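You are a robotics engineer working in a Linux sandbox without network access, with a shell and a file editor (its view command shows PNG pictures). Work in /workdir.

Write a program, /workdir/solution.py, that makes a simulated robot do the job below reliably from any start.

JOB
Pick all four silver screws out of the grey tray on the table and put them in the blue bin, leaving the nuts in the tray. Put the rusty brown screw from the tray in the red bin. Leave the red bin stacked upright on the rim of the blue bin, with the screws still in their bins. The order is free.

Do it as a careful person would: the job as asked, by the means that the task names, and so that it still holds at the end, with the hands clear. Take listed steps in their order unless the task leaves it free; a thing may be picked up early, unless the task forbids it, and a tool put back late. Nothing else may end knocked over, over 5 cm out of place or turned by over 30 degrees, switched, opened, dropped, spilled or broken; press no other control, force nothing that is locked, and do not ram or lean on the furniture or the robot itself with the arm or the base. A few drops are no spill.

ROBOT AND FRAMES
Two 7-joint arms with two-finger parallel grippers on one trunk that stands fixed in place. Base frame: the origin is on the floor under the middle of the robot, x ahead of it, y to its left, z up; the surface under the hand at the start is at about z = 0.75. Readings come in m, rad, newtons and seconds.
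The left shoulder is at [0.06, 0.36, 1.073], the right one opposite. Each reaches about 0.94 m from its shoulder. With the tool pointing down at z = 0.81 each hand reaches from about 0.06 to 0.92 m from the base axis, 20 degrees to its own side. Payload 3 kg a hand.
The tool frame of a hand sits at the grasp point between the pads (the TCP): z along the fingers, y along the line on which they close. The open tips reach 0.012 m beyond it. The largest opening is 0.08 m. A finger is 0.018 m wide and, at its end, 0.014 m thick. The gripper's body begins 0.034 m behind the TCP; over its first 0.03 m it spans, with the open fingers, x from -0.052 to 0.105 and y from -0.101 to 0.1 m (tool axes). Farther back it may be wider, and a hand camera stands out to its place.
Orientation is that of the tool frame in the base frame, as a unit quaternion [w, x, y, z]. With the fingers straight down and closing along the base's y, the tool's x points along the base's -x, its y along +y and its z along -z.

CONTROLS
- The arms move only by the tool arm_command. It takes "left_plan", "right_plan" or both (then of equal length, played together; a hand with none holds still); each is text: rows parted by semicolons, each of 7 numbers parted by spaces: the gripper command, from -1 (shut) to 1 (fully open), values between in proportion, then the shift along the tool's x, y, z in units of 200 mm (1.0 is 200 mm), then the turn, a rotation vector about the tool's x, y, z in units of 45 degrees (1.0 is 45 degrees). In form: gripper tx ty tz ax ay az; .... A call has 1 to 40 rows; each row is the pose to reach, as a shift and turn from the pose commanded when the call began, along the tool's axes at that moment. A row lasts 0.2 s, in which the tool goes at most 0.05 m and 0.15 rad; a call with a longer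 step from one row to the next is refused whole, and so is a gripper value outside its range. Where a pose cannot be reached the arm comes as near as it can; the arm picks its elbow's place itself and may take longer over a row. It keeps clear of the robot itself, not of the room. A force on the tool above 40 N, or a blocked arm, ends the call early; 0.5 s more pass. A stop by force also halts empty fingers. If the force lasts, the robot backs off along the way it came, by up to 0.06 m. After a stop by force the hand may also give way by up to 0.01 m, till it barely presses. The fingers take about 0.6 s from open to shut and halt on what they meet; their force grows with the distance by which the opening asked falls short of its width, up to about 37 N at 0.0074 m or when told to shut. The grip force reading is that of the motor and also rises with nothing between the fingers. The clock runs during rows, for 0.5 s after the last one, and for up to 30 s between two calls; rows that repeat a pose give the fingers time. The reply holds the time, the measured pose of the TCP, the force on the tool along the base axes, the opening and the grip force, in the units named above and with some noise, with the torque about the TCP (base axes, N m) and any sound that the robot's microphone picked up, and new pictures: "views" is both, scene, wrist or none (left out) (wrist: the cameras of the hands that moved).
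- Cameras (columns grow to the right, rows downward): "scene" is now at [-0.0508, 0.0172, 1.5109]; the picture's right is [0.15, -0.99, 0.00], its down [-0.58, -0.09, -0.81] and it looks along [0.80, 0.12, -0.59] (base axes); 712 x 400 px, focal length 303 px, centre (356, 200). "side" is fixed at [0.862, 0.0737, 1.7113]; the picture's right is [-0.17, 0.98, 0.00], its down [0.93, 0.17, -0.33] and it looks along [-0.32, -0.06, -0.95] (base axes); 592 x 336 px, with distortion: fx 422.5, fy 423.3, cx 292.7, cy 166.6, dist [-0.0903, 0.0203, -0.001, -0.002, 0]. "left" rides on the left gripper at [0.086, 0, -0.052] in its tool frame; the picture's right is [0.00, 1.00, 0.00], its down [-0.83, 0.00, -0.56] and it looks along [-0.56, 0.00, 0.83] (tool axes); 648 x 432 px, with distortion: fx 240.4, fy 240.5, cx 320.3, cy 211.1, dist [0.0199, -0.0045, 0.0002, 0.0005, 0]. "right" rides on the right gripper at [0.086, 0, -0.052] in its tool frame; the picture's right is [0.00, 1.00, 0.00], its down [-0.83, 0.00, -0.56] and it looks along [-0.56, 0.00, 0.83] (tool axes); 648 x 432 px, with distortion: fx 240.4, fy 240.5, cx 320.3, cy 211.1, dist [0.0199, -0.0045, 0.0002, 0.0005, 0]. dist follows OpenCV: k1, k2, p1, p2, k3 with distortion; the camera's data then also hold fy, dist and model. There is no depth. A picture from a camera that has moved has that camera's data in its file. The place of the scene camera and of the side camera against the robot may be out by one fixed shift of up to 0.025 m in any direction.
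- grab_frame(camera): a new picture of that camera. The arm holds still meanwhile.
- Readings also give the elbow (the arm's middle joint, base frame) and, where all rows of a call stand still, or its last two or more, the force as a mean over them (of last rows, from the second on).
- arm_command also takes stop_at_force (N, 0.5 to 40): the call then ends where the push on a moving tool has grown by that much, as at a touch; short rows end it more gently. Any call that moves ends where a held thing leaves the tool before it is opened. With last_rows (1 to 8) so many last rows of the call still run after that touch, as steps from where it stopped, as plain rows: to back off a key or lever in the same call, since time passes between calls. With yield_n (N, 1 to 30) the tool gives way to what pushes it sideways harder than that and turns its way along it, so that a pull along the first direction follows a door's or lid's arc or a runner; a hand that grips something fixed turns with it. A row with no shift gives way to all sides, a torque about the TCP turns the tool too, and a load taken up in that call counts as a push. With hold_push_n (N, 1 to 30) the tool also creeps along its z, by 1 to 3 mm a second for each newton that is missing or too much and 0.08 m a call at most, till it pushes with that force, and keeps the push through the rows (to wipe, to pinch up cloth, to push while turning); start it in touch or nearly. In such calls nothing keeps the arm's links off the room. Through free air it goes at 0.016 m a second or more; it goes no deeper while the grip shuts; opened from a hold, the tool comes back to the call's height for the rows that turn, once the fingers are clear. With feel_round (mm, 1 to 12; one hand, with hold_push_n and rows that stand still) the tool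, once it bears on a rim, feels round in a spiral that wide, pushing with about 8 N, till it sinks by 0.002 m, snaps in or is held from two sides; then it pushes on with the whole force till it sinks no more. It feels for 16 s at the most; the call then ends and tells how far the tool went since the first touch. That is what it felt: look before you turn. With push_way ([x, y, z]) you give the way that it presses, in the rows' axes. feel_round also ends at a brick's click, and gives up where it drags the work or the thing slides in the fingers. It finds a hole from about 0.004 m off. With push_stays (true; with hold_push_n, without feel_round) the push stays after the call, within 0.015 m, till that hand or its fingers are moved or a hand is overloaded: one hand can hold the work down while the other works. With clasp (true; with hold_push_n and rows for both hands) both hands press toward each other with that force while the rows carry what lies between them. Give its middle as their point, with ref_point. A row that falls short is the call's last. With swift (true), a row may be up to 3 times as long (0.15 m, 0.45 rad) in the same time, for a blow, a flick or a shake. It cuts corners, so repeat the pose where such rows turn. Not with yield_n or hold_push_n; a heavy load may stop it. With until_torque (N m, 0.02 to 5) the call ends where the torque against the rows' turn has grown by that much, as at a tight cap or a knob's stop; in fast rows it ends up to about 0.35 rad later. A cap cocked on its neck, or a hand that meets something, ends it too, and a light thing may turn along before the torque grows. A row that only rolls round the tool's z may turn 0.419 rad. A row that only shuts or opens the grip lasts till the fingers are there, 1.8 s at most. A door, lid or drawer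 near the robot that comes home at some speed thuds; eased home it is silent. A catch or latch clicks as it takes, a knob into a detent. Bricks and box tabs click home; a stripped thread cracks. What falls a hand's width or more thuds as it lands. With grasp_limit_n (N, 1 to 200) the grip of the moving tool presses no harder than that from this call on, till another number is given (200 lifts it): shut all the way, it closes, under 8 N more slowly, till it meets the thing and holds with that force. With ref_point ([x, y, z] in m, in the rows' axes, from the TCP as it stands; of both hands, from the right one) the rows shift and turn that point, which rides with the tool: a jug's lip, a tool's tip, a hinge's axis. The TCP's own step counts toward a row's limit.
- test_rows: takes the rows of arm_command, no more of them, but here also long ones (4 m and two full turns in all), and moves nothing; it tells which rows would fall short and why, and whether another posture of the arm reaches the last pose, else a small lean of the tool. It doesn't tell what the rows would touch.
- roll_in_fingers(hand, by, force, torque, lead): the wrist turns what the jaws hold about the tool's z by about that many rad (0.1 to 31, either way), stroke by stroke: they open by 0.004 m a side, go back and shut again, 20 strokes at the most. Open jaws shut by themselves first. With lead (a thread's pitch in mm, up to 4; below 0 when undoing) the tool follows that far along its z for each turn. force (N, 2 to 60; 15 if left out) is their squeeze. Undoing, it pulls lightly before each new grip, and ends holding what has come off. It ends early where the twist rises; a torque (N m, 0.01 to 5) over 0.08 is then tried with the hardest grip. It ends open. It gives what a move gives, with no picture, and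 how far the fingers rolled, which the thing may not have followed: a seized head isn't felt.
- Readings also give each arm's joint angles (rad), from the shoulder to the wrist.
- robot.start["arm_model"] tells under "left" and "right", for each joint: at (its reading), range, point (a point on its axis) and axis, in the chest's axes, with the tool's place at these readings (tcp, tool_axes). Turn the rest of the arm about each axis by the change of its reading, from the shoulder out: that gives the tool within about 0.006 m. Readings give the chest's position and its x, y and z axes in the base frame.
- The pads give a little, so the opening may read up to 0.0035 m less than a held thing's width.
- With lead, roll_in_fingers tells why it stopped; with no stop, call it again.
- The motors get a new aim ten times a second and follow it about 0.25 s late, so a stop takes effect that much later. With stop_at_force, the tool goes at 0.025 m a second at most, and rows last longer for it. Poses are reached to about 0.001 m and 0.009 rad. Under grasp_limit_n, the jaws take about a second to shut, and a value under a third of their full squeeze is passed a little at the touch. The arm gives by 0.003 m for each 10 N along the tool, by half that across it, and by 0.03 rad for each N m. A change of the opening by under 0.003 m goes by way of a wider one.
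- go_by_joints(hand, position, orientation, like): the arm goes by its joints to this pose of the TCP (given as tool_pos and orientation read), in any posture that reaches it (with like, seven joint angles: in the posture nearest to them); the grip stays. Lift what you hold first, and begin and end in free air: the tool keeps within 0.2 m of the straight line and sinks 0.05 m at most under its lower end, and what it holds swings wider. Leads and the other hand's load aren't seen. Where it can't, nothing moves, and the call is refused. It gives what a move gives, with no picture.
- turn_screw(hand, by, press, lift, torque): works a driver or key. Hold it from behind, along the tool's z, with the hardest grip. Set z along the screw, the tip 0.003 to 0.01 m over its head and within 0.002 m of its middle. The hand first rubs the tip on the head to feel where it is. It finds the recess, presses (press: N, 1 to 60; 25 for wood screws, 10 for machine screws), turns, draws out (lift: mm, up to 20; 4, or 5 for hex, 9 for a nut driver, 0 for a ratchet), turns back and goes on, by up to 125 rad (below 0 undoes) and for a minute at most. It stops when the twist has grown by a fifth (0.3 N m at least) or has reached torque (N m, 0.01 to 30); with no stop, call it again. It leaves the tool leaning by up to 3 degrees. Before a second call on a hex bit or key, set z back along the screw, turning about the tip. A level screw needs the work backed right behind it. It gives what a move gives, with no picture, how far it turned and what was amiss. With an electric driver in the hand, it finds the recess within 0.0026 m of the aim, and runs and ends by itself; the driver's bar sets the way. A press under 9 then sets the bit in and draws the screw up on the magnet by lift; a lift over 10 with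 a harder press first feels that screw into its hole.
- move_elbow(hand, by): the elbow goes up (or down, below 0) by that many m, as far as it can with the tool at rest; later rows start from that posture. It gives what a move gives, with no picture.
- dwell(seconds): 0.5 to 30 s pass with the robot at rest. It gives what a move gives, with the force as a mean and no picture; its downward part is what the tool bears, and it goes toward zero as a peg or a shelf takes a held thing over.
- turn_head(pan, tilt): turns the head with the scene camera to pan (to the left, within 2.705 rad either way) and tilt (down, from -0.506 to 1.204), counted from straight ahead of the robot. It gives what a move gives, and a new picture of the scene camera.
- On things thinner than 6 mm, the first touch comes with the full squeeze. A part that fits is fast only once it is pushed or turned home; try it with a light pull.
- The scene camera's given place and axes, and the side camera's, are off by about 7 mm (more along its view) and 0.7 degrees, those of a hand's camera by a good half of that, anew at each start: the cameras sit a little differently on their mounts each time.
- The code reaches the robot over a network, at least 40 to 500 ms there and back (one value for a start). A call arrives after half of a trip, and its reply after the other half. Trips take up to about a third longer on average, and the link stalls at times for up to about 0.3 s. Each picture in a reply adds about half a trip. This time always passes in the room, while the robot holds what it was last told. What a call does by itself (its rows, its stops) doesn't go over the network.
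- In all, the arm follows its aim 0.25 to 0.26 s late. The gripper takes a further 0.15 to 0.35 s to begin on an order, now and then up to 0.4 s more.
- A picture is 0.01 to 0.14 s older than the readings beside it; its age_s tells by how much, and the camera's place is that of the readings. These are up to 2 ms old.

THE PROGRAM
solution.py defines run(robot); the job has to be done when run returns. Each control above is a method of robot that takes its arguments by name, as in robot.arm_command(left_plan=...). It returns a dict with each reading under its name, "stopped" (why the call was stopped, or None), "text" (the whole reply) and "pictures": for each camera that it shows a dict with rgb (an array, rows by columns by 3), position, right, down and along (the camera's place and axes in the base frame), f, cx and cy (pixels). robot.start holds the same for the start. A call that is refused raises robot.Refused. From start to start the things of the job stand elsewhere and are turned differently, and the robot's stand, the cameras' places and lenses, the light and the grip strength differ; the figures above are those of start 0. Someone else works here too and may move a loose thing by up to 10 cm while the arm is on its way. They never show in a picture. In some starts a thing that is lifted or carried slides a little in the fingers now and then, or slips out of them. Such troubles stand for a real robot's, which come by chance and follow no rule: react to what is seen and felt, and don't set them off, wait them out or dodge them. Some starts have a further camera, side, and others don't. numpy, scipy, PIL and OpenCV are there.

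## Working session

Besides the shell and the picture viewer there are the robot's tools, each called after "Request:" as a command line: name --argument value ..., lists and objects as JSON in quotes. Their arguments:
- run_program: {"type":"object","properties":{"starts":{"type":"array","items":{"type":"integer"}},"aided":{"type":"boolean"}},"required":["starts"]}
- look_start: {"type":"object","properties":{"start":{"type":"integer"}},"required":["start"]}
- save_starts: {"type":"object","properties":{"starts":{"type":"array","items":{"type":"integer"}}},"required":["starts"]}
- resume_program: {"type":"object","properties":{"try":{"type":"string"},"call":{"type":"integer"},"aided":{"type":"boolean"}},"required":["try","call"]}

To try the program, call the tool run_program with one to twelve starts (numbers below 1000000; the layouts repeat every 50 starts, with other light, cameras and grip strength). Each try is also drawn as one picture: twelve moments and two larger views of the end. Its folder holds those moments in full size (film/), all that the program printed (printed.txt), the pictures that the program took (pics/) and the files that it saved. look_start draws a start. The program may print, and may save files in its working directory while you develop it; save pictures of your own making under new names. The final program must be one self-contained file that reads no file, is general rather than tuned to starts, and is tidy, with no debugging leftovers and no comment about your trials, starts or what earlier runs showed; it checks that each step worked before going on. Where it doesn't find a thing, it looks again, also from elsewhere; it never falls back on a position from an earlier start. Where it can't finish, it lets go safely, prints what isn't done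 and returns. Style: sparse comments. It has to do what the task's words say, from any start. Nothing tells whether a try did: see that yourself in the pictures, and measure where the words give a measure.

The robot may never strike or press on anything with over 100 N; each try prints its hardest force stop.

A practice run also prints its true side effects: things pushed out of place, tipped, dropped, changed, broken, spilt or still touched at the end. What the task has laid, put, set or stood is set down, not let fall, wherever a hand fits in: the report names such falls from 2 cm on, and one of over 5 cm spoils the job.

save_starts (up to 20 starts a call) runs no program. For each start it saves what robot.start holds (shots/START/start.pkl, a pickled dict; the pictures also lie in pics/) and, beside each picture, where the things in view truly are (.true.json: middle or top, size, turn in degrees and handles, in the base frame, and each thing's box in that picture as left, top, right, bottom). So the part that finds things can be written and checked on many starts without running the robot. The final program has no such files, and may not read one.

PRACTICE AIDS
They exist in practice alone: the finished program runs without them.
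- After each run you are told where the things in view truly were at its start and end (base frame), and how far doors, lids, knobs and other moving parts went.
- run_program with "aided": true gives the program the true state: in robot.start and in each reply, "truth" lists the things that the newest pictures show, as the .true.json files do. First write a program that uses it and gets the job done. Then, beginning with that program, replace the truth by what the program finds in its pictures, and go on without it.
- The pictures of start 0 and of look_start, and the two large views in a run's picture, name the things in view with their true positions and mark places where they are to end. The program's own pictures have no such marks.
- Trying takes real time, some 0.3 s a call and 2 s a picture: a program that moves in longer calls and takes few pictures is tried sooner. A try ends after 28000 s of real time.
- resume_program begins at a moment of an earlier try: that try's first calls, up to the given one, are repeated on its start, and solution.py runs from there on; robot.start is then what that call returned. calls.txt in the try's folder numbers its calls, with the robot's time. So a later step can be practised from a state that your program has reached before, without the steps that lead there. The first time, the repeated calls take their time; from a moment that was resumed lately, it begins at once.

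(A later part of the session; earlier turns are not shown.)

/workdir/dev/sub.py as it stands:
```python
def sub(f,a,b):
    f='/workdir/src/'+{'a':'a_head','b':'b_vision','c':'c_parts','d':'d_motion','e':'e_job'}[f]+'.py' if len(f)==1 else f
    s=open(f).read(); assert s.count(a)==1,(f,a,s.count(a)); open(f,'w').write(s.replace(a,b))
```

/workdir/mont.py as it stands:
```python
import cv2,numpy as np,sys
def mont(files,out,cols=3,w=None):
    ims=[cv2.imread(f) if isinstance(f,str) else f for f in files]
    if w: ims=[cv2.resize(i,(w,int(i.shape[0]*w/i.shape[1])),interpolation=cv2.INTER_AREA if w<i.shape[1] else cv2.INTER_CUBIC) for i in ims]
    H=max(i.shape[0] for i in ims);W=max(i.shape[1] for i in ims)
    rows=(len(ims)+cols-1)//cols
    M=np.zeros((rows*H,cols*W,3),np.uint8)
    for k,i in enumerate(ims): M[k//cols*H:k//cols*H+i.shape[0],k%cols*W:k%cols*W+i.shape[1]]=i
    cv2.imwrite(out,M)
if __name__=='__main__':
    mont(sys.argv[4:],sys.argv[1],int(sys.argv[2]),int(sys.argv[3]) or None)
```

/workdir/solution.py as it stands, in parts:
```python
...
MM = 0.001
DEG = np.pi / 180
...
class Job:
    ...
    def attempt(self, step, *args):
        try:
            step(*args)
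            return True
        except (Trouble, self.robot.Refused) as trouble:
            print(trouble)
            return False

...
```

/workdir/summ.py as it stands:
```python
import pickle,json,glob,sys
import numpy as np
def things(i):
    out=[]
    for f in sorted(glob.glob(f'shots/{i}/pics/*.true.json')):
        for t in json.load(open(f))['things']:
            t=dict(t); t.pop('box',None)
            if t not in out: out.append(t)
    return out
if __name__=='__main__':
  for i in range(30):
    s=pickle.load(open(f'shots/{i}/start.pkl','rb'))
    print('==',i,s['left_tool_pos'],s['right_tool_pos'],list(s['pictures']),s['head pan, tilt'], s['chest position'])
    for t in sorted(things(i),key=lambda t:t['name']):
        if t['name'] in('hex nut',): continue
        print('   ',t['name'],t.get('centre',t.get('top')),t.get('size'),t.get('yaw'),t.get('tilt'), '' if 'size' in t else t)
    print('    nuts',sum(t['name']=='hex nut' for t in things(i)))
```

```bash
cd /workdir && cat src/e_job.py; cat dev/wrap.py
```

```text
# ---------------------------------------------------------------- choosing poses

RELAY = 4


def leaning(R):
    return np.arccos(np.clip(-R[..., 2, 2], -1, 1))


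def vantages(arm, target, distance, unlike, slant):
    """Poses from which the hand's camera sees the target, past its load and from another side than `unlike` did."""
    yaw, pitch, angle, far = grid(YAWS, np.arange(-30, 16, 15) * DEG, np.array([12, 22, 32]) * DEG,
                                  distance * np.array([1, 1.2, 1.45, 1.75, 2.1])).T
    R = attitudes(yaw, pitch)
    aside = np.clip(12 * arm.load[:, 1].mean(), -0.55, 0.55) if len(arm.load) else 0.0
    ray = (R @ about(Y, -angle) @ about(X, aside))[..., 2]
    poses = Pose(target - ray * far[:, None] - R @ CAMERA, R)
    cost = 5 * np.log(far / distance) + ((angle - pitch - slant) / (15 * DEG)) ** 2
    cost += np.abs(pitch) * (1.5 + 10 * abs(aside))
    for view in unlike:
        earlier = (target - view.pose.p) / norm(target - view.pose.p)
        cost += 5 * np.maximum(1 - norm(ray - earlier) / 0.7, 0)
    cost[arm.ground.clearance(poses, arm.cloud(), wide=True) < 0.015] = np.inf
    return poses, cost + arm.effort(poses)


class Hold:
    """A way to take a screw: the jaws' turns against it, their opening, the place along it, the widest it can be."""

    def __init__(self, turns, opening, along, widest, cost):
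        self.turns, self.cost = np.array(turns) * DEG, cost
        self.opening, self.along, self.widest = opening * MM, along * MM, widest * MM

    def poses(self, arm, screw):
        pitches = np.array([0, 6, 12, 17, 22, 28, -6, -12, -17, -22, -28]) * DEG
        R = attitudes(*grid(screw.yaw + self.turns, pitches, span(15 * DEG, 1.5 * DEG)).T)
        spot = screw.pose.apply(X * self.along)
        low_side = np.clip(-R[:, 2, 0] * 25, -6, 6) * MM
        poses = Pose(spot - R[..., 2] * TIP - R[..., 0] * low_side[:, None], R)
        tips = np.vstack(fingers(self.opening))
        air = 9 * MM if screw.form == "standing" else 0
        poses.p[:, 2] += screw.spot[2] + air - poses.apply(tips)[..., 2].min(axis=1)
        bite = TIP - ((spot - poses.p) * R[..., 2]).sum(axis=1)
        cost = self.cost + 4 * np.exp(-bite / (1.5 * MM)) + (leaning(R) / (20 * DEG)) ** 2 + arm.effort(poses)
        cost[bite < -0.5 * MM] = np.inf
        able = np.isfinite(cost)
        swept = np.vstack([tips] + fingers(max(self.opening - 0.016, 0)) + [HAND + UP * 1.5 * MM])
        cost[able] += np.where(arm.ground.clearance(poses[able], swept) > -0.3 * MM, 0, np.inf)
        return poses, cost


HOLDS = {"standing": [Hold(range(0, 360, 15), 22, -8, 8, 0)],
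         "lying": [Hold([0, 180], 16, -4, 7.5, 0), Hold([0, 180], 19, 9, 13, 1), Hold([0, 180], 13, -8, 7.5, 2),
                   Hold([20, -20, 160, 200], 22, 0, 13, 2), Hold([90, 270], 35, 0, 27, 3)]}


def releases(arm, bin, load, opening):
    """Poses that bring the load as near the bin's floor as the hand can go."""
    R = bin.pose.R @ attitudes(*grid(YAWS, span(30 * DEG, 10 * DEG), span(24 * DEG, 8 * DEG)).T)
    spots = bin.pose.apply(grid([-30, -5, 20, 28, 36], [-8, 0, 8], [0]) * MM + UP * 0.03)
    R, spots = np.repeat(R, len(spots), axis=0), np.tile(spots, (len(R), 1))
    poses = Pose(spots - R[..., 2] * TIP, R)
    poses = poses[np.isfinite(arm.strain(poses))]
    poses.p[:, 2] -= arm.ground.clearance(poses, np.vstack([HAND, load] + fingers(opening))) - 2.5 * MM
    fall = poses.apply(load)[..., 2].min(axis=1, initial=np.inf) - bin.pose.p[2] - BIN_FLOOR
    cost = np.maximum(fall - 0.01, 0) / 0.003 + (leaning(poses.R) / (20 * DEG)) ** 2 + arm.effort(poses)
    return poses, np.where(fall < 0.042, cost, np.inf)


def bin_grips():
    """Tool poses, in a bin's frame, that pinch a side wall at its middle rib."""
    side, yaw, pitch = grid([1, -1], [0, np.pi], span(28 * DEG, 4 * DEG)).T
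    return Pose(np.column_stack([side * 0 - 12, side * 43.2, 51 + 8 * np.abs(pitch)]) * MM, attitudes(yaw, pitch))


def seat(blue, side, outward=0.0, height=BIN_LEDGE, roll=0.0):
    """The red bin over the blue one, rolled about its feet on the gripped side."""
    feet = np.multiply.outer(side, Y * BIN_FOOT)
    R = about(X, -side * roll)
    shift = np.multiply.outer(side, Y * outward) + [0.5 * MM, 0, height]
    return blue.pose @ Pose(feet - (R @ feet[..., None])[..., 0] + shift, R)


# ---------------------------------------------------------------- the job

class Job:
    def __init__(self, robot):
        self.robot, self.ground = robot, Ground()
        self.arms = [Arm(robot, side, self.ground) for side in ("left", "right")]
        self.tray, self.red, self.blue = Tray(), Bin("red"), Bin("blue")
        self.bins = {"silver": self.blue, "rusty": self.red}
        self.missing = {"silver": 4, "rusty": 1}
        self.stacked, self.turns, self.carried = False, 0, None
        self.parts, self.strays, self.misses = [], [], []

    # ------------------------------------------------------------ looking

    def boxes(self):
        return [box for box in (self.tray, self.red, self.blue) if box.pose]

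    def update(self, without=None):
        self.ground.build(self.boxes(), [part for part in self.parts if part is not without])

    def nearest_arm(self, point):
        return min(self.arms, key=lambda arm: norm(point - arm.shoulder))

    def other(self, arm):
        return self.arms[arm is self.arms[0]]

    def look(self, arm, target, distance, unlike=(), slant=24 * DEG):
        self.other(arm).park()
        arm.hover(*vantages(arm, target, distance, unlike, slant))
        view = arm.view()
        self.ground.carve(view, self.boxes())
        self.update()
        return view

    def look_twice(self, arm, target, distance, slant=24 * DEG):
        first = self.look(arm, target, distance, (), slant)
        return [first, self.look(arm, target, distance, [first], slant)]

    def hints(self, box):
        """Where the box may be: where it was, where the head sees it, where a hand sees it."""
        if box.pose:
            yield box.pose
            self.ground.lose(box)
            self.update()
        for arm in self.arms:
            arm.park()
        for pan in (0.15, 0.7, -0.5):
            yield from box.guesses(View(self.robot.turn_head(pan=pan, tilt=0.85)["pictures"]["scene"]))[:1]
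        for spot in grid([0.4, 0.7], [0.4, 0.1, -0.3], [TABLE]):
            yield from box.guesses(self.look(self.nearest_arm(spot), spot, 0.38))[:2]

    def locate(self, box, arm=None, looks=2):
        """Measure the box's pose with a hand's camera; returns the views."""
        for pose in self.hints(box):
            for _ in range(2):
                views = []
                while len(views) < looks:
                    middle = pose.apply(UP * box.patch_level)
                    views.append(self.look(arm or self.nearest_arm(middle), middle, box.distance, views))
                    pose, share = box.find(views, pose)
                    if share < 0.6:
                        break
                else:
                    box.pose = pose
                    self.update()
                    return views
                pose, share = box.find(views[-1:], pose)
                if share < 0.4:
                    break
        raise Trouble(f"the {box.name} was not found")

    def confirm(self, arm, bin, goal):
        """A last look from just above a bin; returns the goal, moved along with the bin."""
        in_bin = bin.pose.inverse() @ goal
        pose, share = bin.refine([arm.view()], bin.pose, bin.FLAT, (5, 3))
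        if share < 0.4 or norm(pose.p - bin.pose.p) > 6 * MM:
            raise Trouble(f"the {bin.name} has moved")
        return pose @ in_bin

    def scan(self, views, middle, radius, forms=FORMS):
        if on_foam(middle):
            masks = [self.tray.shape(view, self.tray.pose, 3 * MM) for view in views]
        else:
            boxes = [piece for box in self.boxes() for piece in box.placed()]
            masks = [morph(view.wood, cv2.MORPH_CLOSE, 12) & ~morph(view.draw(boxes), cv2.MORPH_DILATE, 3)
                     for view in views]
        return find_parts(views, [mask & ~view.covered for mask, view in zip(masks, views)], middle, radius, forms)

    def survey(self):
        """Find the parts in the tray, and the screws round the spots where one was lost or put down."""
        views = self.locate(self.tray, looks=3)
        self.parts = self.scan(views, np.append(self.tray.pose.p[:2], TABLE + FOAM), 0.22)
        for spot in self.strays:
            found = self.scan(self.look_twice(self.nearest_arm(spot), spot, 0.2), spot, 0.15)
            self.parts = distinct(self.parts + found, 5 * MM)
        self.update()

    def missed(self, screw):
        """The holds that have failed at this screw's place."""
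        return [hold for spot, hold in self.misses if norm(spot - screw.spot) < 8 * MM]

    def screws(self, colour):
        screws = [part for part in self.parts if part.form != "nut" and part.colour == colour]
        screws.sort(key=lambda screw: 0.06 * len(self.missed(screw)) - screw.score)
        return screws

    # ------------------------------------------------------------ screws

    def onward(self, bin):
        """For each arm, the cost of setting a screw down in the bin."""
        return {arm: releases(arm, bin, UP[None] * TIP, SCREW_OPENING)[1].min(initial=99) for arm in self.arms}

    def plan_pick(self, screw):
        """The arm and hold for a screw; an arm that also reaches well into the bin is preferred."""
        self.update(without=screw)
        options, onward = [], self.onward(self.bins[screw.colour])
        for arm in self.arms:
            cost, hold = min(((hold.poses(arm, screw)[1].min() + 1.5 * self.missed(screw).count(hold), hold)
                              for hold in HOLDS[screw.form]), key=lambda option: option[0])
            if np.isfinite(cost):
                options.append((cost + min(onward[arm], onward[self.other(arm)] + 2 * RELAY), arm, hold))
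        self.update()
        if not options:
            self.give_up(screw, "no hand can take hold of the screw")
        return min(options, key=lambda option: option[0])[1:]

    def give_up(self, screw, reason):
        self.parts = []
        self.misses.append((screw.spot, None))
        raise Trouble(reason)

    def examine(self, screw):
        """The screw as two close views show it."""
        arm = self.plan_pick(screw)[0]
        seen = self.scan(self.look_twice(arm, screw.spot, 0.15), screw.spot, 0.06)
        self.parts = [part for part in self.parts if norm(part.spot - screw.spot) > 0.045]
        self.parts = distinct(self.parts + [part for part in seen if norm(part.spot - screw.spot) < 0.05], 5 * MM)
        for part in self.screws(screw.colour):
            if norm(part.spot - screw.spot) < 0.03 and part.score > SURE:
                return part
        self.give_up(screw, "no screw lies where one was seen")

    def pick(self, screw):
        screw = self.examine(screw)
        arm, hold = self.plan_pick(screw)
        self.misses.append((screw.spot, hold))
        self.other(arm).park()
        self.update(without=screw)
        poses, cost = hold.poses(arm, screw)
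        self.update()
        arm.grip = hold.opening
        goal = poses[arm.hover(poses, cost, 0.06)]
        close = self.scan([arm.view()], screw.spot, 0.03, [(screw.form, screw.yaw)])
        shift = min((part.spot - screw.spot for part in close), key=norm, default=X)
        if norm(shift) > 6 * MM:
            self.give_up(screw, "the screw has moved")
        # A single view is sure only across the jaws.
        across = goal.R[:, 1] * [1, 1, 0]
        shift = across * (shift @ across)
        goal = goal.shifted(shift)
        arm.follow(line(arm.aim, goal.shifted(UP * 0.03)))
        touched = arm.feel(goal if screw.form == "standing" else goal.shifted(-UP * 3 * MM))
        if not touched or arm.tool.p[2] < goal.p[2] + 3 * MM:
            if touched and not on_foam(screw.spot):
                arm.rise(0.7 * MM)
            arm.shut()
        if arm.grip or not EMPTY < arm.opening < hold.widest:
            arm.release(hold.opening, 0.04)
            raise Trouble("the fingers did not close on a screw")
        self.parts.remove(screw)
        self.update()
        if not on_foam(screw.spot):
            self.strays = sorted(self.strays, key=lambda spot: norm(spot - screw.spot))[1:]
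        arm.load = (arm.tool.inverse() @ screw.pose.shifted(shift)).apply(np.vstack(Part.SCREW)[::2])
        arm.rest, self.carried = arm.tool.shifted(-screw.spot - shift), screw
        arm.rise(0.03)
        return arm

    def deposit(self, arm, bin):
        self.locate(bin, arm, looks=1)
        poses, cost = releases(arm, bin, arm.load, arm.freeing())
        goal = self.confirm(arm, bin, poses[arm.hover(poses, cost, 0.085)])
        arm.follow(line(arm.aim, goal.shifted(UP * 0.06)))
        arm.feel(goal, 3)
        if arm.tool.apply(arm.load)[:, 2].min() > bin.pose.p[2] + BIN_FLOOR + 0.044:
            arm.blocked.append(goal)
            raise Trouble(f"the hand met something over the {bin.name}")
        arm.release(arm.freeing(), 0.07)

    def set_down(self, arm):
        """Put the load on the bare table where both arms reach it; the red bin turned like the blue one."""
        bulky = self.carried is self.red
        middle = np.array([0.42, 0.15 * arm.sign * bulky, TABLE])
        self.look(arm, middle, 0.3)
        room = cv2.distanceTransform((self.ground.tight < TABLE + MM).astype(np.uint8), cv2.DIST_L2, 3) * Ground.CELL
        x, y, yaw = grid(np.arange(0.28, 0.7, 0.03), span(0.48, 0.03), YAWS).T
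        places = Pose(np.column_stack([x, y, np.full(len(x), TABLE)]), about(UP, yaw))
        poses = places @ arm.rest
        free = sample(room, ((places.p[:, :2] - Ground.CORNER) / Ground.CELL)[:, ::-1])
        free = np.min([free] + [norm(places.p - spot) for spot in self.strays], axis=0)
        cost = arm.effort(poses) + 40 * np.maximum(0.14 - free, 0) + 8 * norm(places.p - middle)
        if bulky and self.blue.pose:
            cost += norm(places.R[..., 0] - self.blue.pose.R[:, 0])
        able = np.isfinite(cost) & (free > 0.04)
        able[able] = self.ground.clearance(poses[able], arm.cloud(BIN_OPENING), wide=True) > -3 * MM
        best = arm.hover(poses, np.where(able, cost, np.inf), 0.04)
        if not arm.feel(poses[best].shifted(-UP * (0.008 if bulky else 0.012))) \
                or arm.tool.p[2] > poses.p[best, 2] + 0.025:
            arm.blocked.append(poses[best])
            raise Trouble("the table was not felt under the load")
        if bulky:
            self.red.pose = places[best]
        else:
            self.strays.append(places.p[best])
            self.parts.append(Part(self.carried.form, self.carried.yaw + yaw[best], places.p[best], 1.0,
                                   self.carried.colour))
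        self.update()
        arm.release(BIN_OPENING if bulky else arm.freeing(), 0.06)

    def bring(self, colour):
        bin = self.bins[colour]
        if not bin.pose:
            self.locate(bin)
        if not self.screws(colour):
            self.survey()
        if not self.screws(colour):
            raise Trouble(f"no {colour} screw is in sight")
        # Lying screws go first: a screw left standing in the bin is in the way of the next.
        arm = self.pick(min(self.screws(colour)[:self.missing[colour]],
                            key=lambda screw: (on_foam(screw.spot), len(self.missed(screw)), screw.form != "lying")))
        onward = self.onward(bin)
        if onward[arm] < onward[self.other(arm)] + RELAY or not on_foam(self.carried.spot):
            if any(arm.opening > EMPTY and self.attempt(self.deposit, arm, bin) for _ in range(3)):
                self.missing[colour] -= 1

    # ------------------------------------------------------------ stacking

    def plan_grip(self):
        """An arm, the costs of its grips and the poses that follow them; none follow if the bin must first be turned."""
        grips, options = bin_grips(), []
        sides = np.sign(grips.p[:, 1])
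        cloud = np.vstack([HAND] + fingers(BIN_OPENING))
        stages = [self.red.pose @ grips, seat(self.blue, sides, -3 * MM, BIN_LEDGE, 5 * DEG) @ grips,
                  seat(self.blue, sides, 5 * MM) @ grips]
        barred = [np.where(self.ground.clearance(poses, cloud) < MM, np.inf, 0) for poses in stages]
        for arm in self.arms:
            take, tilted, level = (arm.strain(poses) + bar for poses, bar in zip(stages, barred))
            take += (leaning(grips.R) / (12 * DEG)) ** 2
            options += [(arm, take + tilted + level, [(stages[1], 0.03), (stages[2], 0.01)]),
                        (arm, take + 14 + 20 * self.turns, [])]
        return min(options, key=lambda option: option[1].min())

    def take_red(self, arm, cost, later):
        self.other(arm).park()
        arm.grip = BIN_OPENING
        grip = bin_grips()[arm.hover(self.red.pose @ bin_grips(), cost, 0.075, later)]
        goal = self.confirm(arm, self.red, self.red.pose @ grip)
        arm.follow(line(arm.aim, goal.shifted(UP * 0.045)))
        if not arm.feel(goal, 3):
            arm.shut()
        if not 4 * MM < arm.opening < 14 * MM:
            arm.blocked.append(goal)
            arm.release(BIN_OPENING, 0.05)
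            raise Trouble("the fingers did not close on the red bin's wall")
        arm.rest, self.carried = grip, self.red
        arm.load = grip.local(self.red.cloud())
        self.red.pose = None
        self.update()
        arm.rise(0.03)

    def place_red(self, arm):
        """Stand the near feet on the blue bin's ledge, hold them against its wall and lower the far ones."""
        self.locate(self.blue, arm, looks=1)
        grip = arm.rest
        side = np.sign(grip.p[1])

        def tool(*args):
            return seat(self.blue, side, *args) @ grip

        def feet():
            return arm.tool.apply(grip.local(Y * side * BIN_FOOT))[2] - TABLE

        arm.hover(tool(-3 * MM, BIN_LEDGE, 5 * DEG)[None], [0], 0.025)
        touched, ledge = arm.feel(tool(-3 * MM, BIN_LEDGE - 5 * MM, 5 * DEG), 2), feet()
        if touched and abs(ledge - BIN_LEDGE) < 3 * MM:
            arm.follow([tool(-3 * MM, ledge + 2 * MM, 5 * DEG)])
            arm.feel(tool(2.5 * MM, ledge + 2 * MM, 5 * DEG), 6)
            arm.feel(tool(4 * MM, ledge + 2 * MM, 0), 4)
            if arm.feel(tool(4.5 * MM, ledge - 3 * MM, 0), 2) and feet() < ledge + 1.8 * MM:
                self.blue.pose = self.blue.pose.nudged([0, side * 3 * MM, 0, 0, 0, 0])
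                self.red.pose = seat(self.blue, side)
                self.update()
                arm.release(BIN_OPENING, 0.06)
                return
        arm.rise(0.025)
        raise Trouble("the red bin's feet did not sink into the blue bin's rim")

    def check_stack(self):
        middle = self.red.pose.apply(UP * 0.02)
        views = self.look_twice(self.nearest_arm(middle), middle, 0.22, 48 * DEG)
        pose, share = self.red.refine(views, self.red.pose, Bin.FREE, (16, 10, 5, 3, 3))
        if share < 0.6:
            self.ground.lose(self.red)
            raise Trouble("the red bin is not on the blue one")
        for view in views:
            view.covered |= morph(view.draw(self.red.placed(pose)), cv2.MORPH_DILATE, 4)
        self.red.pose = pose
        self.blue.pose, share = self.blue.refine(views, self.blue.pose, Bin.FLAT)
        self.update()
        error = np.abs(seat(self.blue, 1).step_to(pose))
        if share < 0.5 or (error > [7 * MM, 5 * MM, 3.5 * MM, 2.5 * DEG, 3 * DEG, 4 * DEG]).any():
            raise Trouble("the red bin sits askew on the blue one")
        self.stacked = True

    def stack(self):
        if not self.red.pose or self.red.pose.p[2] < TABLE + 0.02:
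            self.locate(self.blue)
            self.locate(self.red)
        arm, cost, later = self.plan_grip()
        self.take_red(arm, cost, later)
        if not later:
            self.turns += 1
        elif any(arm.opening > EMPTY and self.attempt(self.place_red, arm) for _ in range(2)):
            self.check_stack()

    # ------------------------------------------------------------ all of it

    def attempt(self, step, *args):
        try:
            step(*args)
            return True
        except (Trouble, self.robot.Refused) as trouble:
            print(trouble)
            return False

    def empty_hands(self):
        for arm in self.arms:
            if arm.rest and arm.opening < EMPTY:
                if self.carried is not self.red:
                    self.strays.append(np.append(arm.tool.p[:2], TABLE))
                arm.load, arm.rest = NOTHING, None
                self.parts = []
            if arm.rest:
                self.set_down(arm)

    def persist(self, step, done, tries):
        for _ in range(tries):
            if self.attempt(self.empty_hands) and not done():
                self.attempt(step)

    def prepare(self):
        for arm in self.arms:
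            arm.calibrate()
        for bin in self.bins.values():
            self.locate(bin)

    def do(self):
        self.attempt(self.prepare)
        for colour, tries in (("silver", 14), ("rusty", 6)):
            self.persist(lambda: self.bring(colour), lambda: not self.missing[colour], tries)
        self.persist(self.stack, lambda: self.stacked, 6)
        self.attempt(self.empty_hands)
        for arm in self.arms:
            self.attempt(arm.park)
        for colour, count in self.missing.items():
            if count:
                print(f"Not done: {count} {colour} screw(s) not put in the {self.bins[colour].name}.")
        if not self.stacked:
            print("Not done: the red bin is not stacked on the blue bin.")


def run(robot):
    Job(robot).do()


# ======== practice wrapper (not part of the final program)
import pickle, time, traceback
np.set_printoptions(suppress=True, linewidth=170, precision=4)
LOG, TRUTH, CLOCK = [], {"now": [], "last": {}}, [0.0]


def _pack(v):
    return dict(png=cv2.imencode(".png", v.rgb.astype(np.uint8))[1], p=v.pose.p, R=v.pose.R, focal=v.focal, centre=v.centre,
                dist=v.dist, covered=np.packbits(v.covered), truth=v.truth)


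class Spy:
    def __init__(self, robot):
        self.robot, self.start, self.Refused, self.n = robot, robot.start, robot.Refused, 0

    def __getattr__(self, name):
        def call(**kw):
            self.n += 1
            r = getattr(self.robot, name)(**kw)
            if name == "arm_command":
                side = "left" if "left_plan" in kw else "right"
                LOG.append(("move", self.n, side, r[side + "_tool_pos"], r[side + "_orientation"], r[side + "_joint angles"], r[side + "_elbow"], r[side + "_opening"], r[side + "_wrist_force"], r["text"][:r["text"].find("time_s")], kw[side + "_plan"].split(";")[-1], r["stopped"]))
            CLOCK[0] = r.get("time_s", CLOCK[0])
            if r.get("stopped") and "as much as was asked" not in r["stopped"]:
                print(f"      #{self.n} STOP {r['stopped'][:150]}")
            for line in r["text"].split("\n"):
                if "sound" in line.lower():
                    print(f"      #{self.n} {line[:150]}")
            if name == "test_rows" and "fall short" in r["text"]:
                print(f"      #{self.n} test_rows {r['text'][:200]}")
            if r.get("pictures") and "truth" in r:
                TRUTH["now"] = r["truth"]
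                for t in r["truth"]:
                    if t["name"] in ("red parts bin", "blue parts bin", "grey tray", "rusty screw"):
                        old = TRUTH["last"].get(t["name"])
                        if old and (norm(np.subtract(old["centre"], t["centre"])) > 0.0025 or abs(old["yaw"] - t["yaw"]) > 2) and t["name"] != "rusty screw":
                            print(f"      #{self.n} TRUTH {t['name']} {old['centre']} {old['yaw']} -> {t['centre']} {t['yaw']} tilt {t['tilt']}")
                        TRUTH["last"][t["name"]] = t
            return r
        return call


_view_init = View.__init__
def _init(self, *a, **k):
    _view_init(self, *a, **k)
    self.truth = TRUTH["now"]
    self.index = len(VIEWS)
    VIEWS.append(_pack(self))
VIEWS = []
View.__init__ = _init


def _show(x):
    if isinstance(x, Part):
        return f"{x.form}/{x.colour}/{round(x.yaw / DEG)}@{x.spot[:2].round(3)}:{x.score:.2f}"
    if isinstance(x, Arm):
        return x.side
    if isinstance(x, Box):
        return x.name
    if isinstance(x, Pose) and x.p.ndim > 1:
        return "poses"
    if isinstance(x, Pose):
        return f"{x.p.round(4)} yaw {np.degrees(np.arctan2(x.R[1, 0], x.R[0, 0])):.1f} p/r {np.degrees(np.arcsin(-x.R[2, 0])):.1f}/{np.degrees(np.arcsin(x.R[2, 1])):.1f}"
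    if isinstance(x, Hold):
        return f"hold(open {x.opening}, along {x.along})"
    if isinstance(x, (tuple, list)):
        return "(" + ", ".join(_show(y) for y in x[:8]) + ")"
    if isinstance(x, View):
        return f"v{x.index}"
    if isinstance(x, np.ndarray):
        return str(x.round(4)) if x.size < 7 else "..."
    return f"{x:.4f}" if isinstance(x, float) else str(x)[:30]


def _trace(cls, name, result=True, after=None):
    if not hasattr(cls, name):
        return
    f = getattr(cls, name)
    def g(self, *a, **k):
        if not result and name != "locate":
            print(f"[{CLOCK[0]:.0f}s] {name} {_show(a)}")
        r = f(self, *a, **k)
        if result:
            print(f"    {name} {_show(self) if cls is not Job else ''} {_show(a)} -> {_show(r) if not after else after(self, a, r)}")
        return r
    setattr(cls, name, g)


for _n in ("survey", "pick", "deposit", "set_down", "take_red", "place_red", "stack", "locate", "rake", "check_stack", "reposition_red"):
    _trace(Job, _n, False)
_trace(Job, "plan_pick")
_trace(Box, "find")
_trace(Arm, "feel", after=lambda s, a, r: f"{r} at {_show(s.tool)} F {[e for e in LOG if e[0] == 'move'][-1][8]}")
_trace(Arm, "set_grip", after=lambda s, a, r: f"{s.opening}")
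_trace(Arm, "calibrate", after=lambda s, a, r: f"{s.mount}")

_follow = Arm.follow
def _logged_follow(self, poses, **k):
    try:
        return _follow(self, poses, **k)
    except Trouble:
        print(f"      SHORT {_show(poses[-1])} err {poses[-1].step_to(self.tool) * 1000} {LOG[-1][5:7] + LOG[-1][9:10]}")
        raise
    finally:
        LOG.append(("goal", self.side, poses[-1].p, poses[-1].R))
        if len(self.load) > 200 and "stop_at_force" in k:
            for t in self.robot.grab_frame(camera="scene").get("truth", []):
                if t["name"].endswith("parts bin"):
                    print("        ", t["name"][:4], t["centre"], t["yaw"], t["tilt"], end="")
            print()
Arm.follow = _logged_follow

_refine = Shape.refine
def _logged_refine(self, views, start, slack, *a, **k):
    r = _refine(self, views, start, slack, *a, **k)
    if isinstance(self, Box):
        LOG.append(("refine", self.name, [v.index for v in views], (start.p, start.R), (r[0].p, r[0].R), r[1]))
        import sys
        if sys._getframe(1).f_code.co_name != "fit":
            print(f"    refine {self.name} {_show(views)} step {start.step_to(r[0]) * 1000} share {r[1]:.2f}")
    return r
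Shape.refine = _logged_refine

_check = Job.check_stack
def _logged_check(self):
    try:
        _check(self)
    finally:
        if self.red.pose:
            print("check", (seat(self.blue, 1).step_to(self.red.pose) / np.repeat([MM, DEG], 3)).round(1), TRUTH["last"].get("red parts bin", {}).get("tilt"))
Job.check_stack = _logged_check

_scan = Job.scan
def _logged_scan(self, views, middle, radius, *a):
    parts = _scan(self, views, middle, radius, *a)
    LOG.append(("scan", [v.index for v in views], middle, radius, a, [(b.pose.p, b.pose.R) if b.pose else None for b in (self.tray, self.red, self.blue)]))
    true = [t for v in views for t in v.truth if "screw" in t["name"]]
    out = []
    for p in parts:
        if p.form != "nut":
            d = min([norm(np.subtract(t["centre"], p.pose.p)) for t in true], default=9)
            out.append(_show(p) + (f" err {d * 1000:.1f}" if d < 0.007 else " FALSE" if true or views[-1].truth else ""))
    print(f"    scan {_show(views)} nuts {sum(p.form == 'nut' for p in parts)} | " + " | ".join(out))
    return parts
Job.scan = _logged_scan

_run = run
def run(robot):
    import contextlib
    t = time.process_time()
    with open("trace.txt", "w") as f, contextlib.redirect_stdout(f):
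        try:
            _run(Spy(robot))
        except Exception:
            print(traceback.format_exc())
    print("|".join(l.strip()[:40] for l in open("trace.txt") if l[0] not in " [")[-400:])
    print("cpu", round(time.process_time() - t), "views", len(VIEWS))
    pickle.dump((VIEWS, LOG), open("log.pkl", "wb"))
```

```bash
cd /workdir && cat tr.sh; ./tr.sh runs/022_start5 'stack' 60 200; grep -h '^check' runs/02[02]*/trace.txt
```

```text
#!/bin/bash
# compact trace: tr.sh run [from-regex] [lines]
grep -v "find \|refine\|calibrate" runs/$1/trace.txt | awk -v p="${2:-.}" '$0~p{f=1} f' | sed -E 's/silver/s/g; s/lying/L/g; s/standing/S/g; s/ +/ /g; s/\[ /[/g; s/0000000000001//; s/plan_pick .* -> /plan /' | uniq | cut -c1-${4:-210} | head -${3:-60}
check [-1.   0.1 -0.1  0.3 -0.1 -0.4] 0
check [ 0.  -0.8 -0.1 -0.5  0.  -0.3] 0
check [-0.5 -0.7  0.1 -0.2 -0.1  0.1] 0
check [-0.9  0.1 -0.1 -0.2 -0.1 -0.1] 0
check [-1.3  1.6 -1.5 -0.5 -0.4  0.1] 0
check [-0.2 -0.1  0.2 -0.3  0.  -0.2] 0
check [-5.9  0.6  0.5 -0.8  2.5 -0.4] 3
check [-0.9  0.3 -0.3  0.3  0.2 -0.2] 0
check [ 0.2  0.6 -0.6  0.2 -1.  -0.3] 0
check [ 1.3  1.1 -1.3  0.2 -0.4 -0. ] 0grep: runs/runs/022_start5/trace.txt: No such file or directory
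```

```bash
cd /workdir && cat dev/t21.py dev/dv.py dev/ds.py dev/x2.py; ls runs | tail -30
```

```text
exec(open('dev/ds.py').read())
cv2.setNumThreads(1)
old=Bin.leaves
def new(self,view,line):
    if not hasattr(view,'w'): view.w=view.wood()
    ok=old(self,view,line)
    inside=sample(~view.w,line)
    return np.where(ok.any(axis=1,keepdims=True),ok,np.pad(inside[:, :-10] - inside[:, 10:], ((0, 0), (4, 4)), "edge") > 0.5)
R={}
for r in [r for r in RUNS if r[:3] in('016','020','021')][int(sys.argv[1])::2]:
    V,L=pickle.load(open(f'runs/{r}/log.pkl','rb')); seen=set()
    for e in L:
        if e[0]=='refine' and e[1]!='tray' and e[4][0][2]<.76 and e[5]>.3 and tuple(e[2]) not in seen and len(e[2])==1:
            seen.add(tuple(e[2])); vs=[unpack(V[i]) for i in e[2]]; P=truepose(vs[-1],e[1]); b=box_of(e[1])
            if P is None or norm(P.p-e[4][0])>.01: continue
            out=[]
            for f in (old,new):
                Bin.leaves=f
                p,s=b.refine(vs,Pose(*e[3]),b.FLAT); d=P.step_to(p)
                out+=[s,norm(d[:2])*1000,abs(d[5])/DEG,b.refine(vs,P.nudged([.02,.012,0,0,0,.1]),b.FLAT,(5,3))[1]]
            R.setdefault(e[1],[]).append(out)
for k,a in R.items():
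    a=np.array(a); print(k,len(a))
    for n,x in (('old',a[:,:4]),('new',a[:,4:])): print('  ',n,'share',np.percentile(x[:,0],[0,5,25,50]).round(2),'mm',np.percentile(x[:,1],[50,90,100]).round(1),'deg',np.percentile(x[:,2],[50,90,100]).round(1),'wrong share',np.percentile(x[:,3],[50,100]).round(2))
import sys,pickle,time,glob,json; sys.path[:0]=['.','dev']
exec(''.join(open(f).read() for f in sorted(glob.glob('src/[a-e]_*.py'))))
from xlib import quat2R
from mont import mont
from summ import things
np.set_printoptions(suppress=True,linewidth=170,precision=4)
def start(i): return pickle.load(open(f'shots/{i}/start.pkl','rb'))
def mount_of(s,h): return Pads().mount(s['pictures'][h],Pose(s[h+'_tool_pos'],quat2R(s[h+'_orientation'])),s[h+'_opening'])[0]
def yaw(p): return round(float(np.degrees(np.arctan2(p.R[1,0],p.R[0,0]))),2)
def overlay(v,b,pose,s=1,pad=None):
    pts,n,seen=b.edges(v,pose,3); px=v.project(pose.apply(pts))
    x0,y0,x1,y1=0,0,9999,9999
    if pad and len(px): x0,y0=np.maximum(px.min(0)-pad,0).astype(int); x1,y1=(px.max(0)+pad).astype(int)
    im=cv2.resize(v.rgb[y0:y1,x0:x1,::-1].astype(np.uint8),None,fx=s,fy=s,interpolation=cv2.INTER_CUBIC)
    gap=((seen-px)*n).sum(1); f=lambda q:tuple(np.round((q-[x0,y0]+.5)*s-.5).astype(int))
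    for q,nn,g in zip(px,n,gap):
        cv2.circle(im,f(q),1,(0,255,0) if abs(g)<1.5 else (255,0,255),-1)
        if np.isfinite(g): cv2.line(im,f(q),f(q+nn*g*5),(0,0,0),1)
    return im
def unpack(d):
    v=View.__new__(View); v.rgb=cv2.imdecode(d['png'],1).astype(np.float32); v.light=255*(v.rgb/255)**1.6
    v.pose=Pose(d['p'],d['R']); v.focal,v.centre,v.dist=d['focal'],d['centre'],d['dist']
    v.covered=np.unpackbits(d['covered'])[:v.rgb.shape[0]*v.rgb.shape[1]].reshape(v.rgb.shape[:2])>0; v.truth=d['truth']; return v
def load(run):
    V,L=pickle.load(open(glob.glob(f'runs/{run}*/log.pkl')[0],'rb')); return V,L
NAMES={'tray':'grey tray','red bin':'red parts bin','blue bin':'blue parts bin'}
def truepose(v,name):
    for t in v.truth:
        if t['name']==NAMES[name]: return Pose([*t['centre'][:2],TABLE],about(UP,(t['yaw']-(0 if name=='tray' else 90))*DEG))
def box_of(name): return Tray() if name=='tray' else Bin(name.split()[0])
def sides(run,V):
    P=[(f.split('_')[-1][:-5],json.load(open(f))) for f in sorted(glob.glob(glob.glob(f'runs/{run}*/pics')[0]+'/*.json'))]
    P=[(s,np.array(j['position'])) for s,j in P if s in('left','right')]
    return [min(P,key=lambda q:norm(q[1]-d['p']))[0] if d['p'][2]<1.4 else 'scene' for d in V]
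exec(open('dev/dv.py').read())
import os
RUNS=[r for r in sorted(os.listdir('runs')) if r[:3] in('011','012','013','014','015','016','017','018','019','020','021','022') and os.path.exists(f'runs/{r}/log.pkl')]
def scans(run):
    V,L=pickle.load(open(f'runs/{run}/log.pkl','rb'))
    for e in L:
        if e[0]=='scan': yield V,e
def job_of(e):
    J=Job.__new__(Job); J.tray,J.red,J.blue=Tray(),Bin('red'),Bin('blue')
    for b,p in zip((J.tray,J.red,J.blue),e[5]): b.pose=Pose(*p) if p else None
    return J
def truths(V,e):
    out=[]
    for i in e[1]:
        for t in V[i]['truth']:
            if ('screw' in t['name'] or 'nut' in t['name']) and all(norm(np.subtract(t['centre'],o['centre']))>.002 for o in out): out.append(t)
    return out
if __name__=='__main__' and sys.argv[0].endswith('ds.py'):
    for r in RUNS:
        S=[e for V,e in scans(r)]
        print(r,[(len(e[1]),'F' if e[2][2]>.8 else 'T') for e in S].count((3,'F')),sum(len(e[1])==2 and e[2][2]>.8 for e in S),sum(len(e[1])==1 for e in S),'table',sum(e[2][2]<.8 for e in S))
    V,e=next(scans('016_start68'))
    for t in truths(V,e): print(t)


def _do(self):
    self.attempt(self.prepare)
    self.survey()
    nuts = np.mean([p.spot for p in self.parts if p.form == "nut"], axis=0)
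    self.scan(self.look_twice(self.nearest_arm(nuts), nuts, 0.15), nuts, 0.06)
    arm = self.pick(self.screws("rusty")[0])
    self.set_down(arm)
    for d in (0.15, 0.2):
        self.scan(self.look_twice(arm, self.strays[0], d), self.strays[0], 0.1)
Job.do = _do
016_start19
016_start20
016_start53
016_start63
016_start64
016_start68
017_start17
017_start21
017_start27
017_start7
018_start21
019_start21
020_start0
020_start1
020_start2
020_start4
020_start5
020_start68
021_start10
021_start11
021_start12
021_start5
021_start6
021_start7
021_start8
021_start9
022_start5
022_start6
022_start7
022_start8
```

```bash
cd /workdir && awk '/\] stack/{f=1} f' runs/022_start5/trace.txt | cut -c1-230; cat runs/022_start5/calls.txt | tail -45 | cut -c1-120
```

```text
[445s] stack ()
    find blue bin ((v45), [0.7589 0.1644 0.75  ] yaw 151.3 p/r -0.0/0.0) -> ([0.7609 0.1665 0.75  ] yaw 151.7 p/r -0.0/0.0, 0.9775)
    find blue bin ((v45, v46), [0.7609 0.1665 0.75  ] yaw 151.7 p/r -0.0/0.0) -> ([0.7601 0.1641 0.75  ] yaw 151.5 p/r -0.0/0.0, 0.6543)
    find red bin ((v47), [0.2641 0.1309 0.75  ] yaw -63.1 p/r -0.0/0.0) -> ([0.2619 0.1317 0.75  ] yaw -63.1 p/r -0.0/0.0, 0.9872)
    find red bin ((v47, v48), [0.2619 0.1317 0.75  ] yaw -63.1 p/r -0.0/0.0) -> ([0.2637 0.132  0.75  ] yaw -62.7 p/r -0.0/0.0, 0.5840)
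    find red bin ((v48), [0.2637 0.132  0.75  ] yaw -62.7 p/r -0.0/0.0) -> ([0.2656 0.1316 0.75  ] yaw -63.0 p/r -0.0/0.0, 0.9751)
    find red bin ((v49), [0.2656 0.1316 0.75  ] yaw -63.0 p/r -0.0/0.0) -> ([0.2623 0.132  0.75  ] yaw -62.9 p/r -0.0/0.0, 0.9815)
    find red bin ((v49, v50), [0.2623 0.132  0.75  ] yaw -62.9 p/r -0.0/0.0) -> ([0.2636 0.132  0.75  ] yaw -62.7 p/r -0.0/0.0, 0.8490)
[498s] take_red (left, ..., ((poses, 0.0300), (poses, 0.0100)))
    refine red bin (v51) step [ 2.3009  0.7505  0.      0.      0.     -2.675 ] share 1.00
    feel left ([0.2214 0.1213 0.8032] yaw -62.9 p/r 16.0/0.0, 3) -> False at [0.2197 0.1197 0.8028] yaw -62.9 p/r 15.9/-0.1 F [0.0, -0.1, 0.2]
    set_grip left (0, 7) -> 0.0085
    set_grip left (0) -> 0.0085
[514s] place_red (left)
      #300 TRUTH red parts bin [0.264, 0.131, 0.787] 27.0 -> [0.681, 0.285, 0.894] 120.0 tilt 16
    find blue bin ((v52), [0.7601 0.1641 0.75  ] yaw 151.5 p/r -0.0/0.0) -> ([0.7631 0.1664 0.75  ] yaw 151.0 p/r -0.0/0.0, 0.9805)
      #305 TRUTH red parts bin [0.681, 0.285, 0.894] 120.0 -> [0.765, 0.165, 0.862] -119.0 tilt 6
         blue [0.761, 0.164, 0.787] -119.0 0         red  [0.765, 0.165, 0.862] -119.0 6
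    feel left ([0.7949 0.2    0.8679] yaw 152.5 p/r 15.9/-5.0, 2) -> True at [0.7949 0.1994 0.8745] yaw 152.2 p/r 15.8/-4.9 F [-0.1, -0.2, 0.3]
      #308 TRUTH blue parts bin [0.761, 0.164, 0.787] -119.0 -> [0.763, 0.168, 0.787] -119.0 tilt 0
      #308 TRUTH red parts bin [0.765, 0.165, 0.862] -119.0 -> [0.768, 0.17, 0.865] -119.0 tilt 6
         blue [0.763, 0.168, 0.787] -119.0 0         red  [0.768, 0.17, 0.865] -119.0 6
    feel left ([0.7976 0.2049 0.8765] yaw 152.5 p/r 15.9/-5.0, 6) -> False at [0.7975 0.2053 0.8768] yaw 152.9 p/r 16.1/-5.3 F [-0.6, 0.6, -0.7]
      #310 TRUTH red parts bin [0.768, 0.17, 0.865] -119.0 -> [0.767, 0.168, 0.86] -119.0 tilt 3
         blue [0.764, 0.169, 0.787] -119.0 0         red  [0.767, 0.168, 0.86] -119.0 3
    feel left ([0.796  0.2021 0.8763] yaw 151.0 p/r 16.0/0.0, 4) -> False at [0.7958 0.2021 0.8759] yaw 151.3 p/r 16.0/-0.1 F [-0.2, 1.2, -0.9]
         blue [0.764, 0.17, 0.787] -119.0 0         red  [0.767, 0.169, 0.859] -119.0 3
    feel left ([0.7963 0.2025 0.8713] yaw 151.0 p/r 16.0/0.0, 2) -> True at [0.7961 0.2026 0.8745] yaw 151.2 p/r 16.0/-0.0 F [-0.8, 0.6, -0.4]
    set_grip left (0.0320) -> 0.0324
[544s] check_stack ()
    refine red bin (v53, v54) step [ -3.1662  -1.7014   0.4646 -14.9323  43.549   17.8293] share 0.92
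    refine blue bin (v53, v54) step [ 2.7408 -2.133   0.      0.      0.     24.7651] share 0.87
check [-5.9  0.6  0.5 -0.8  2.5 -0.4] 3
281 491.6 s grab_frame
282 492.7 s move_elbow
283 492.8 s test_rows
284 498.3 s arm_command
285 498.4 s grab_frame
286 500.2 s move_elbow
287 500.3 s test_rows
288 500.4 s test_rows
289 500.5 s test_rows
290 503.2 s arm_command
291 503.3 s grab_frame
292 504.2 s arm_command
293 508.8 s arm_command
294 512.0 s arm_command
295 513.4 s arm_command
296 514.3 s arm_command
297 515.2 s move_elbow
298 515.3 s test_rows
299 520.9 s arm_command
300 520.9 s grab_frame
301 522.3 s move_elbow
302 522.3 s test_rows
303 527.3 s arm_command
304 530.5 s arm_command
305 530.6 s grab_frame
306 531.4 s arm_command
307 533.4 s arm_command
308 533.4 s grab_frame
309 539.5 s arm_command
310 539.5 s grab_frame
311 541.2 s arm_command
312 541.3 s grab_frame
313 543.2 s arm_command
314 544.2 s arm_command
315 545.5 s move_elbow
316 545.6 s test_rows
317 547.4 s arm_command
318 547.5 s grab_frame
319 548.5 s move_elbow
320 548.6 s test_rows
321 551.8 s arm_command
322 551.8 s grab_frame
323 553.2 s move_elbow
324 553.3 s test_rows
325 558.2 s arm_command
```

```bash
cd /workdir && python3 - <<'E'
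import sys; sys.path.insert(0,'dev')
from sub import sub
sub('e','''    shift = np.multiply.outer(side, Y * outward) + [0.5 * MM, 0, height]''','''    shift = np.multiply.outer(side, Y * outward) + [FORWARD, 0, height]''')
sub('e','''RELAY = 4
''','''RELAY = 4
# Stacked, the red bin has more play toward the blue one's open front than toward its back wall.
FORWARD = 2.5 * MM
''')
sub('e','''[7 * MM, 5 * MM, 3.5 * MM, 2.5 * DEG, 3 * DEG, 4 * DEG]''','''[5 * MM, 4 * MM, 3 * MM, 1.8 * DEG, 1.7 * DEG, 2.5 * DEG]''')
E
cat > dev/x3.py <<'E'


def _do(self):
    global FORWARD
    self.attempt(self.prepare)
    for f in (7, 11, -4.5, 2.5):
        FORWARD = f * MM
        self.stacked = False
        print("F", f)
        self.attempt(self.empty_hands)
        self.attempt(self.stack)
    for arm in self.arms:
        self.attempt(arm.park)
Job.do = _do
E
cat build.sh; ./build.sh False dev/x3.py; tail -5 solution.py
```

```text
#!/bin/bash
cd /workdir
cat src/[a-e]_*.py > solution.py
if [ "$1" != final ]; then echo -e "\n\nOVERRIDE = ${1:-False}" >> solution.py; cat dev/wrap.py >> solution.py; [ -n "$2" ] && cat $2 >> solution.py; fi
python3 -c "import solution" && wc -l solution.py
1459 solution.py
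        self.attempt(self.empty_hands)
        self.attempt(self.stack)
    for arm in self.arms:
        self.attempt(arm.park)
Job.do = _do
```

Request:
run_program --starts '[5,9]' --aided true

```text
start 5: the program ran to its end; ended at 320 s after 212 calls; force stops 0; side effects: none; picture: runs/023_start5/film.png
truly, at the start (base frame, m): button head screw middle [0.7, -0.074, 0.826], turned -90.0 degrees; blue parts bin middle [0.761, 0.164, 0.787], turned -119.0 degrees; button head screw middle [0.688, -0.194, 0.819], turned -90.0 degrees; button head screw middle [0.76, -0.194, 0.826], turned -90.0 degrees; button head screw middle [0.808, -0.194, 0.819], turned -90.0 degrees; rusty screw middle [0.688, -0.134, 0.819], turned -90.0 degrees; red parts bin middle [0.264, 0.131, 0.787], turned 27.0 degrees; blue bin's stacking rim top [0.762, 0.164, 0.819], turned -119.0 degrees; grey tray middle [0.75, -0.134, 0.809], turned -90.0 degrees; hex nut middle [0.785, -0.121, 0.817], turned -71.0 degrees; foam insert middle [0.75, -0.134, 0.784], turned -90.0 degrees; hex nut middle [0.776, -0.102, 0.817], turned -105.0 degrees; hex nut middle [0.802, -0.119, 0.817], turned -48.0 degrees; hex nut middle [0.807, -0.108, 0.817], turned -85.0 degrees; hex nut middle [0.798, -0.077, 0.817], turned -62.0 degrees; scale power key middle [0.472, -0.499, 0.784], slid to -0.0 (shut 0.0, open 0.002)
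truly, at the end (base frame, m): blue parts bin middle [0.767, 0.174, 0.787], turned -117.0 degrees; button head screw middle [0.688, -0.194, 0.819], turned -90.0 degrees; button head screw middle [0.76, -0.194, 0.826], turned -90.0 degrees; button head screw middle [0.808, -0.194, 0.819], turned -90.0 degrees; red parts bin middle [0.763, 0.177, 0.857], turned -117.0 degrees; blue bin's stacking rim top [0.768, 0.173, 0.819], turned -117.0 degrees; gauge lifting knob middle [0.5, -0.765, 0.919], slid to -0.0 (shut 0.0, open 0.025); gauge power key middle [0.485, -0.765, 0.886], slid to -0.0 (shut 0.0, open 0.002); scale tare key middle [0.472, -0.535, 0.784], slid to -0.0 (shut 0.0, open 0.002); scale part dial middle [0.481, -0.642, 0.793], turned to -45.0 degrees (shut -45.0, open 45.0); scale power key middle [0.472, -0.499, 0.784], slid to -0.0 (shut 0.0, open 0.002); counting scale middle [0.57, -0.57, 0.782], turned -90.0 degrees; thickness gauge middle [0.525, -0.765, 0.842], turned -90.0 degrees; pick-up magnet middle [0.58, 0.61, 0.783], turned -90.0 degrees
truly, parts that move: scale power key slides from 0 (shut) to 2 (open) mm: -0 at the start, -0 to -0 on the way, -0 at the end; gauge lifting knob slides from 0 (shut) to 25 (open) mm: -0 at the start, -0 to -0 on the way, -0 at the end; scale tare key slides from 0 (shut) to 2 (open) mm: -0 at the start, -0 to -0 on the way, -0 at the end; scale part dial turns from -45 (shut) to 45 (open) degrees: -45 at the start, -45 to -45 on the way, -45 at the end; top right small parts cabinet drawer slides from 0 (shut) to 125 (open) mm: 0 at the start, 0 to 0 on the way, 0 at the end; middle right small parts cabinet drawer slides from 0 (shut) to 125 (open) mm: 0 at the start, 0 to 0 on the way, 0 at the end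; gauge power key slides from 0 (shut) to 2 (open) mm: -0 at the start, -0 to -0 on the way, -0 at the end
F 7|check [-1.8  1.5 -1.4 -0.4 -0.5 -0. ] 0|F 11|check [-1.6  1.4 -1.2 -0.6 -0.7 -0.1] 0|F -4.5|check [-1.6  0.2  0.7 -0.8  2.5 -0. ] 3|the red bin sits askew on the blue one|F 2.5|check [ 2.   0.4 -1.3 -0.8 -0.4  0.1] 0
cpu 16 views 32

start 9: the program ran to its end; ended at 455 s after 235 calls; force stops 0; side effects: none; picture: runs/023_start9/film.png
truly, at the start (base frame, m): button head screw middle [0.506, 0.01, 0.826], turned -90.0 degrees; blue parts bin middle [0.472, 0.333, 0.787], turned -89.0 degrees; button head screw middle [0.494, -0.11, 0.819], turned -90.0 degrees; button head screw middle [0.566, -0.11, 0.826], turned -90.0 degrees; button head screw middle [0.614, -0.11, 0.819], turned -90.0 degrees; rusty screw middle [0.494, -0.05, 0.819], turned -90.0 degrees; red parts bin middle [0.235, 0.038, 0.787], turned -174.0 degrees; blue bin's stacking rim top [0.473, 0.333, 0.819], turned -89.0 degrees; hex nut middle [0.591, -0.037, 0.817], turned -71.0 degrees; hex nut middle [0.582, -0.018, 0.817], turned -105.0 degrees; hex nut middle [0.608, -0.035, 0.817], turned -48.0 degrees; grey tray middle [0.556, -0.05, 0.809], turned -90.0 degrees; hex nut middle [0.613, -0.024, 0.817], turned -85.0 degrees; foam insert middle [0.556, -0.05, 0.784], turned -90.0 degrees; hex nut middle [0.604, 0.007, 0.817], turned -62.0 degrees; hex nut middle [0.633, -0.009, 0.82], turned -139.0 degrees
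truly, at the end (base frame, m): button head screw middle [0.506, 0.01, 0.826], turned -90.0 degrees; blue parts bin middle [0.472, 0.331, 0.787], turned -89.0 degrees; button head screw middle [0.494, -0.11, 0.819], turned -90.0 degrees; button head screw middle [0.566, -0.11, 0.826], turned -90.0 degrees; button head screw middle [0.614, -0.11, 0.819], turned -90.0 degrees; red parts bin middle [0.462, 0.331, 0.857], turned -89.0 degrees; blue bin's stacking rim top [0.473, 0.331, 0.819], turned -89.0 degrees; gauge lifting knob middle [0.5, -0.815, 0.919], slid to -0.0 (shut 0.0, open 0.025); scale power key middle [0.472, -0.549, 0.784], slid to -0.0 (shut 0.0, open 0.002); scale tare key middle [0.472, -0.585, 0.784], slid to -0.0 (shut 0.0, open 0.002); scale part dial middle [0.481, -0.692, 0.793], turned to -45.0 degrees (shut -45.0, open 45.0); counting scale middle [0.57, -0.62, 0.782], turned -90.0 degrees; pick-up magnet middle [0.58, 0.56, 0.783], turned -90.0 degrees; thickness gauge middle [0.525, -0.815, 0.842], turned -90.0 degrees; tapped test plate middle [0.56, 0.74, 0.76], turned -90.0 degrees
truly, parts that move: scale power key slides from 0 (shut) to 2 (open) mm: -0 at the start, -0 to -0 on the way, -0 at the end; scale tare key slides from 0 (shut) to 2 (open) mm: -0 at the start, -0 to -0 on the way, -0 at the end; scale part dial turns from -45 (shut) to 45 (open) degrees: -45 at the start, -45 to -45 on the way, -45 at the end; gauge lifting knob slides from 0 (shut) to 25 (open) mm: -0 at the start, -0 to -0 on the way, -0 at the end; top right small parts cabinet drawer slides from 0 (shut) to 125 (open) mm: 0 at the start, 0 to 0 on the way, 0 at the end; middle right small parts cabinet drawer slides from 0 (shut) to 125 (open) mm: 0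 at the start, 0 to 0 on the way, 0 at the end; top third small parts cabinet drawer slides from 0 (shut) to 125 (open) mm: 0 at the start, 0 to 0 on the way, 0 at the end; middle third small parts cabinet drawer slides from 0 (shut) to 125 (open) mm: 0 at the start, 0 to 0 on the way, 0 at the end
F 7|check [ 1.7 -0.5  0.1  0.6 -0.4 -0.1] 0|F 11|the red bin is not on the blue one|F -4.5|the blue bin was not found|F 2.5|the blue bin was not found
cpu 20 views 43
```

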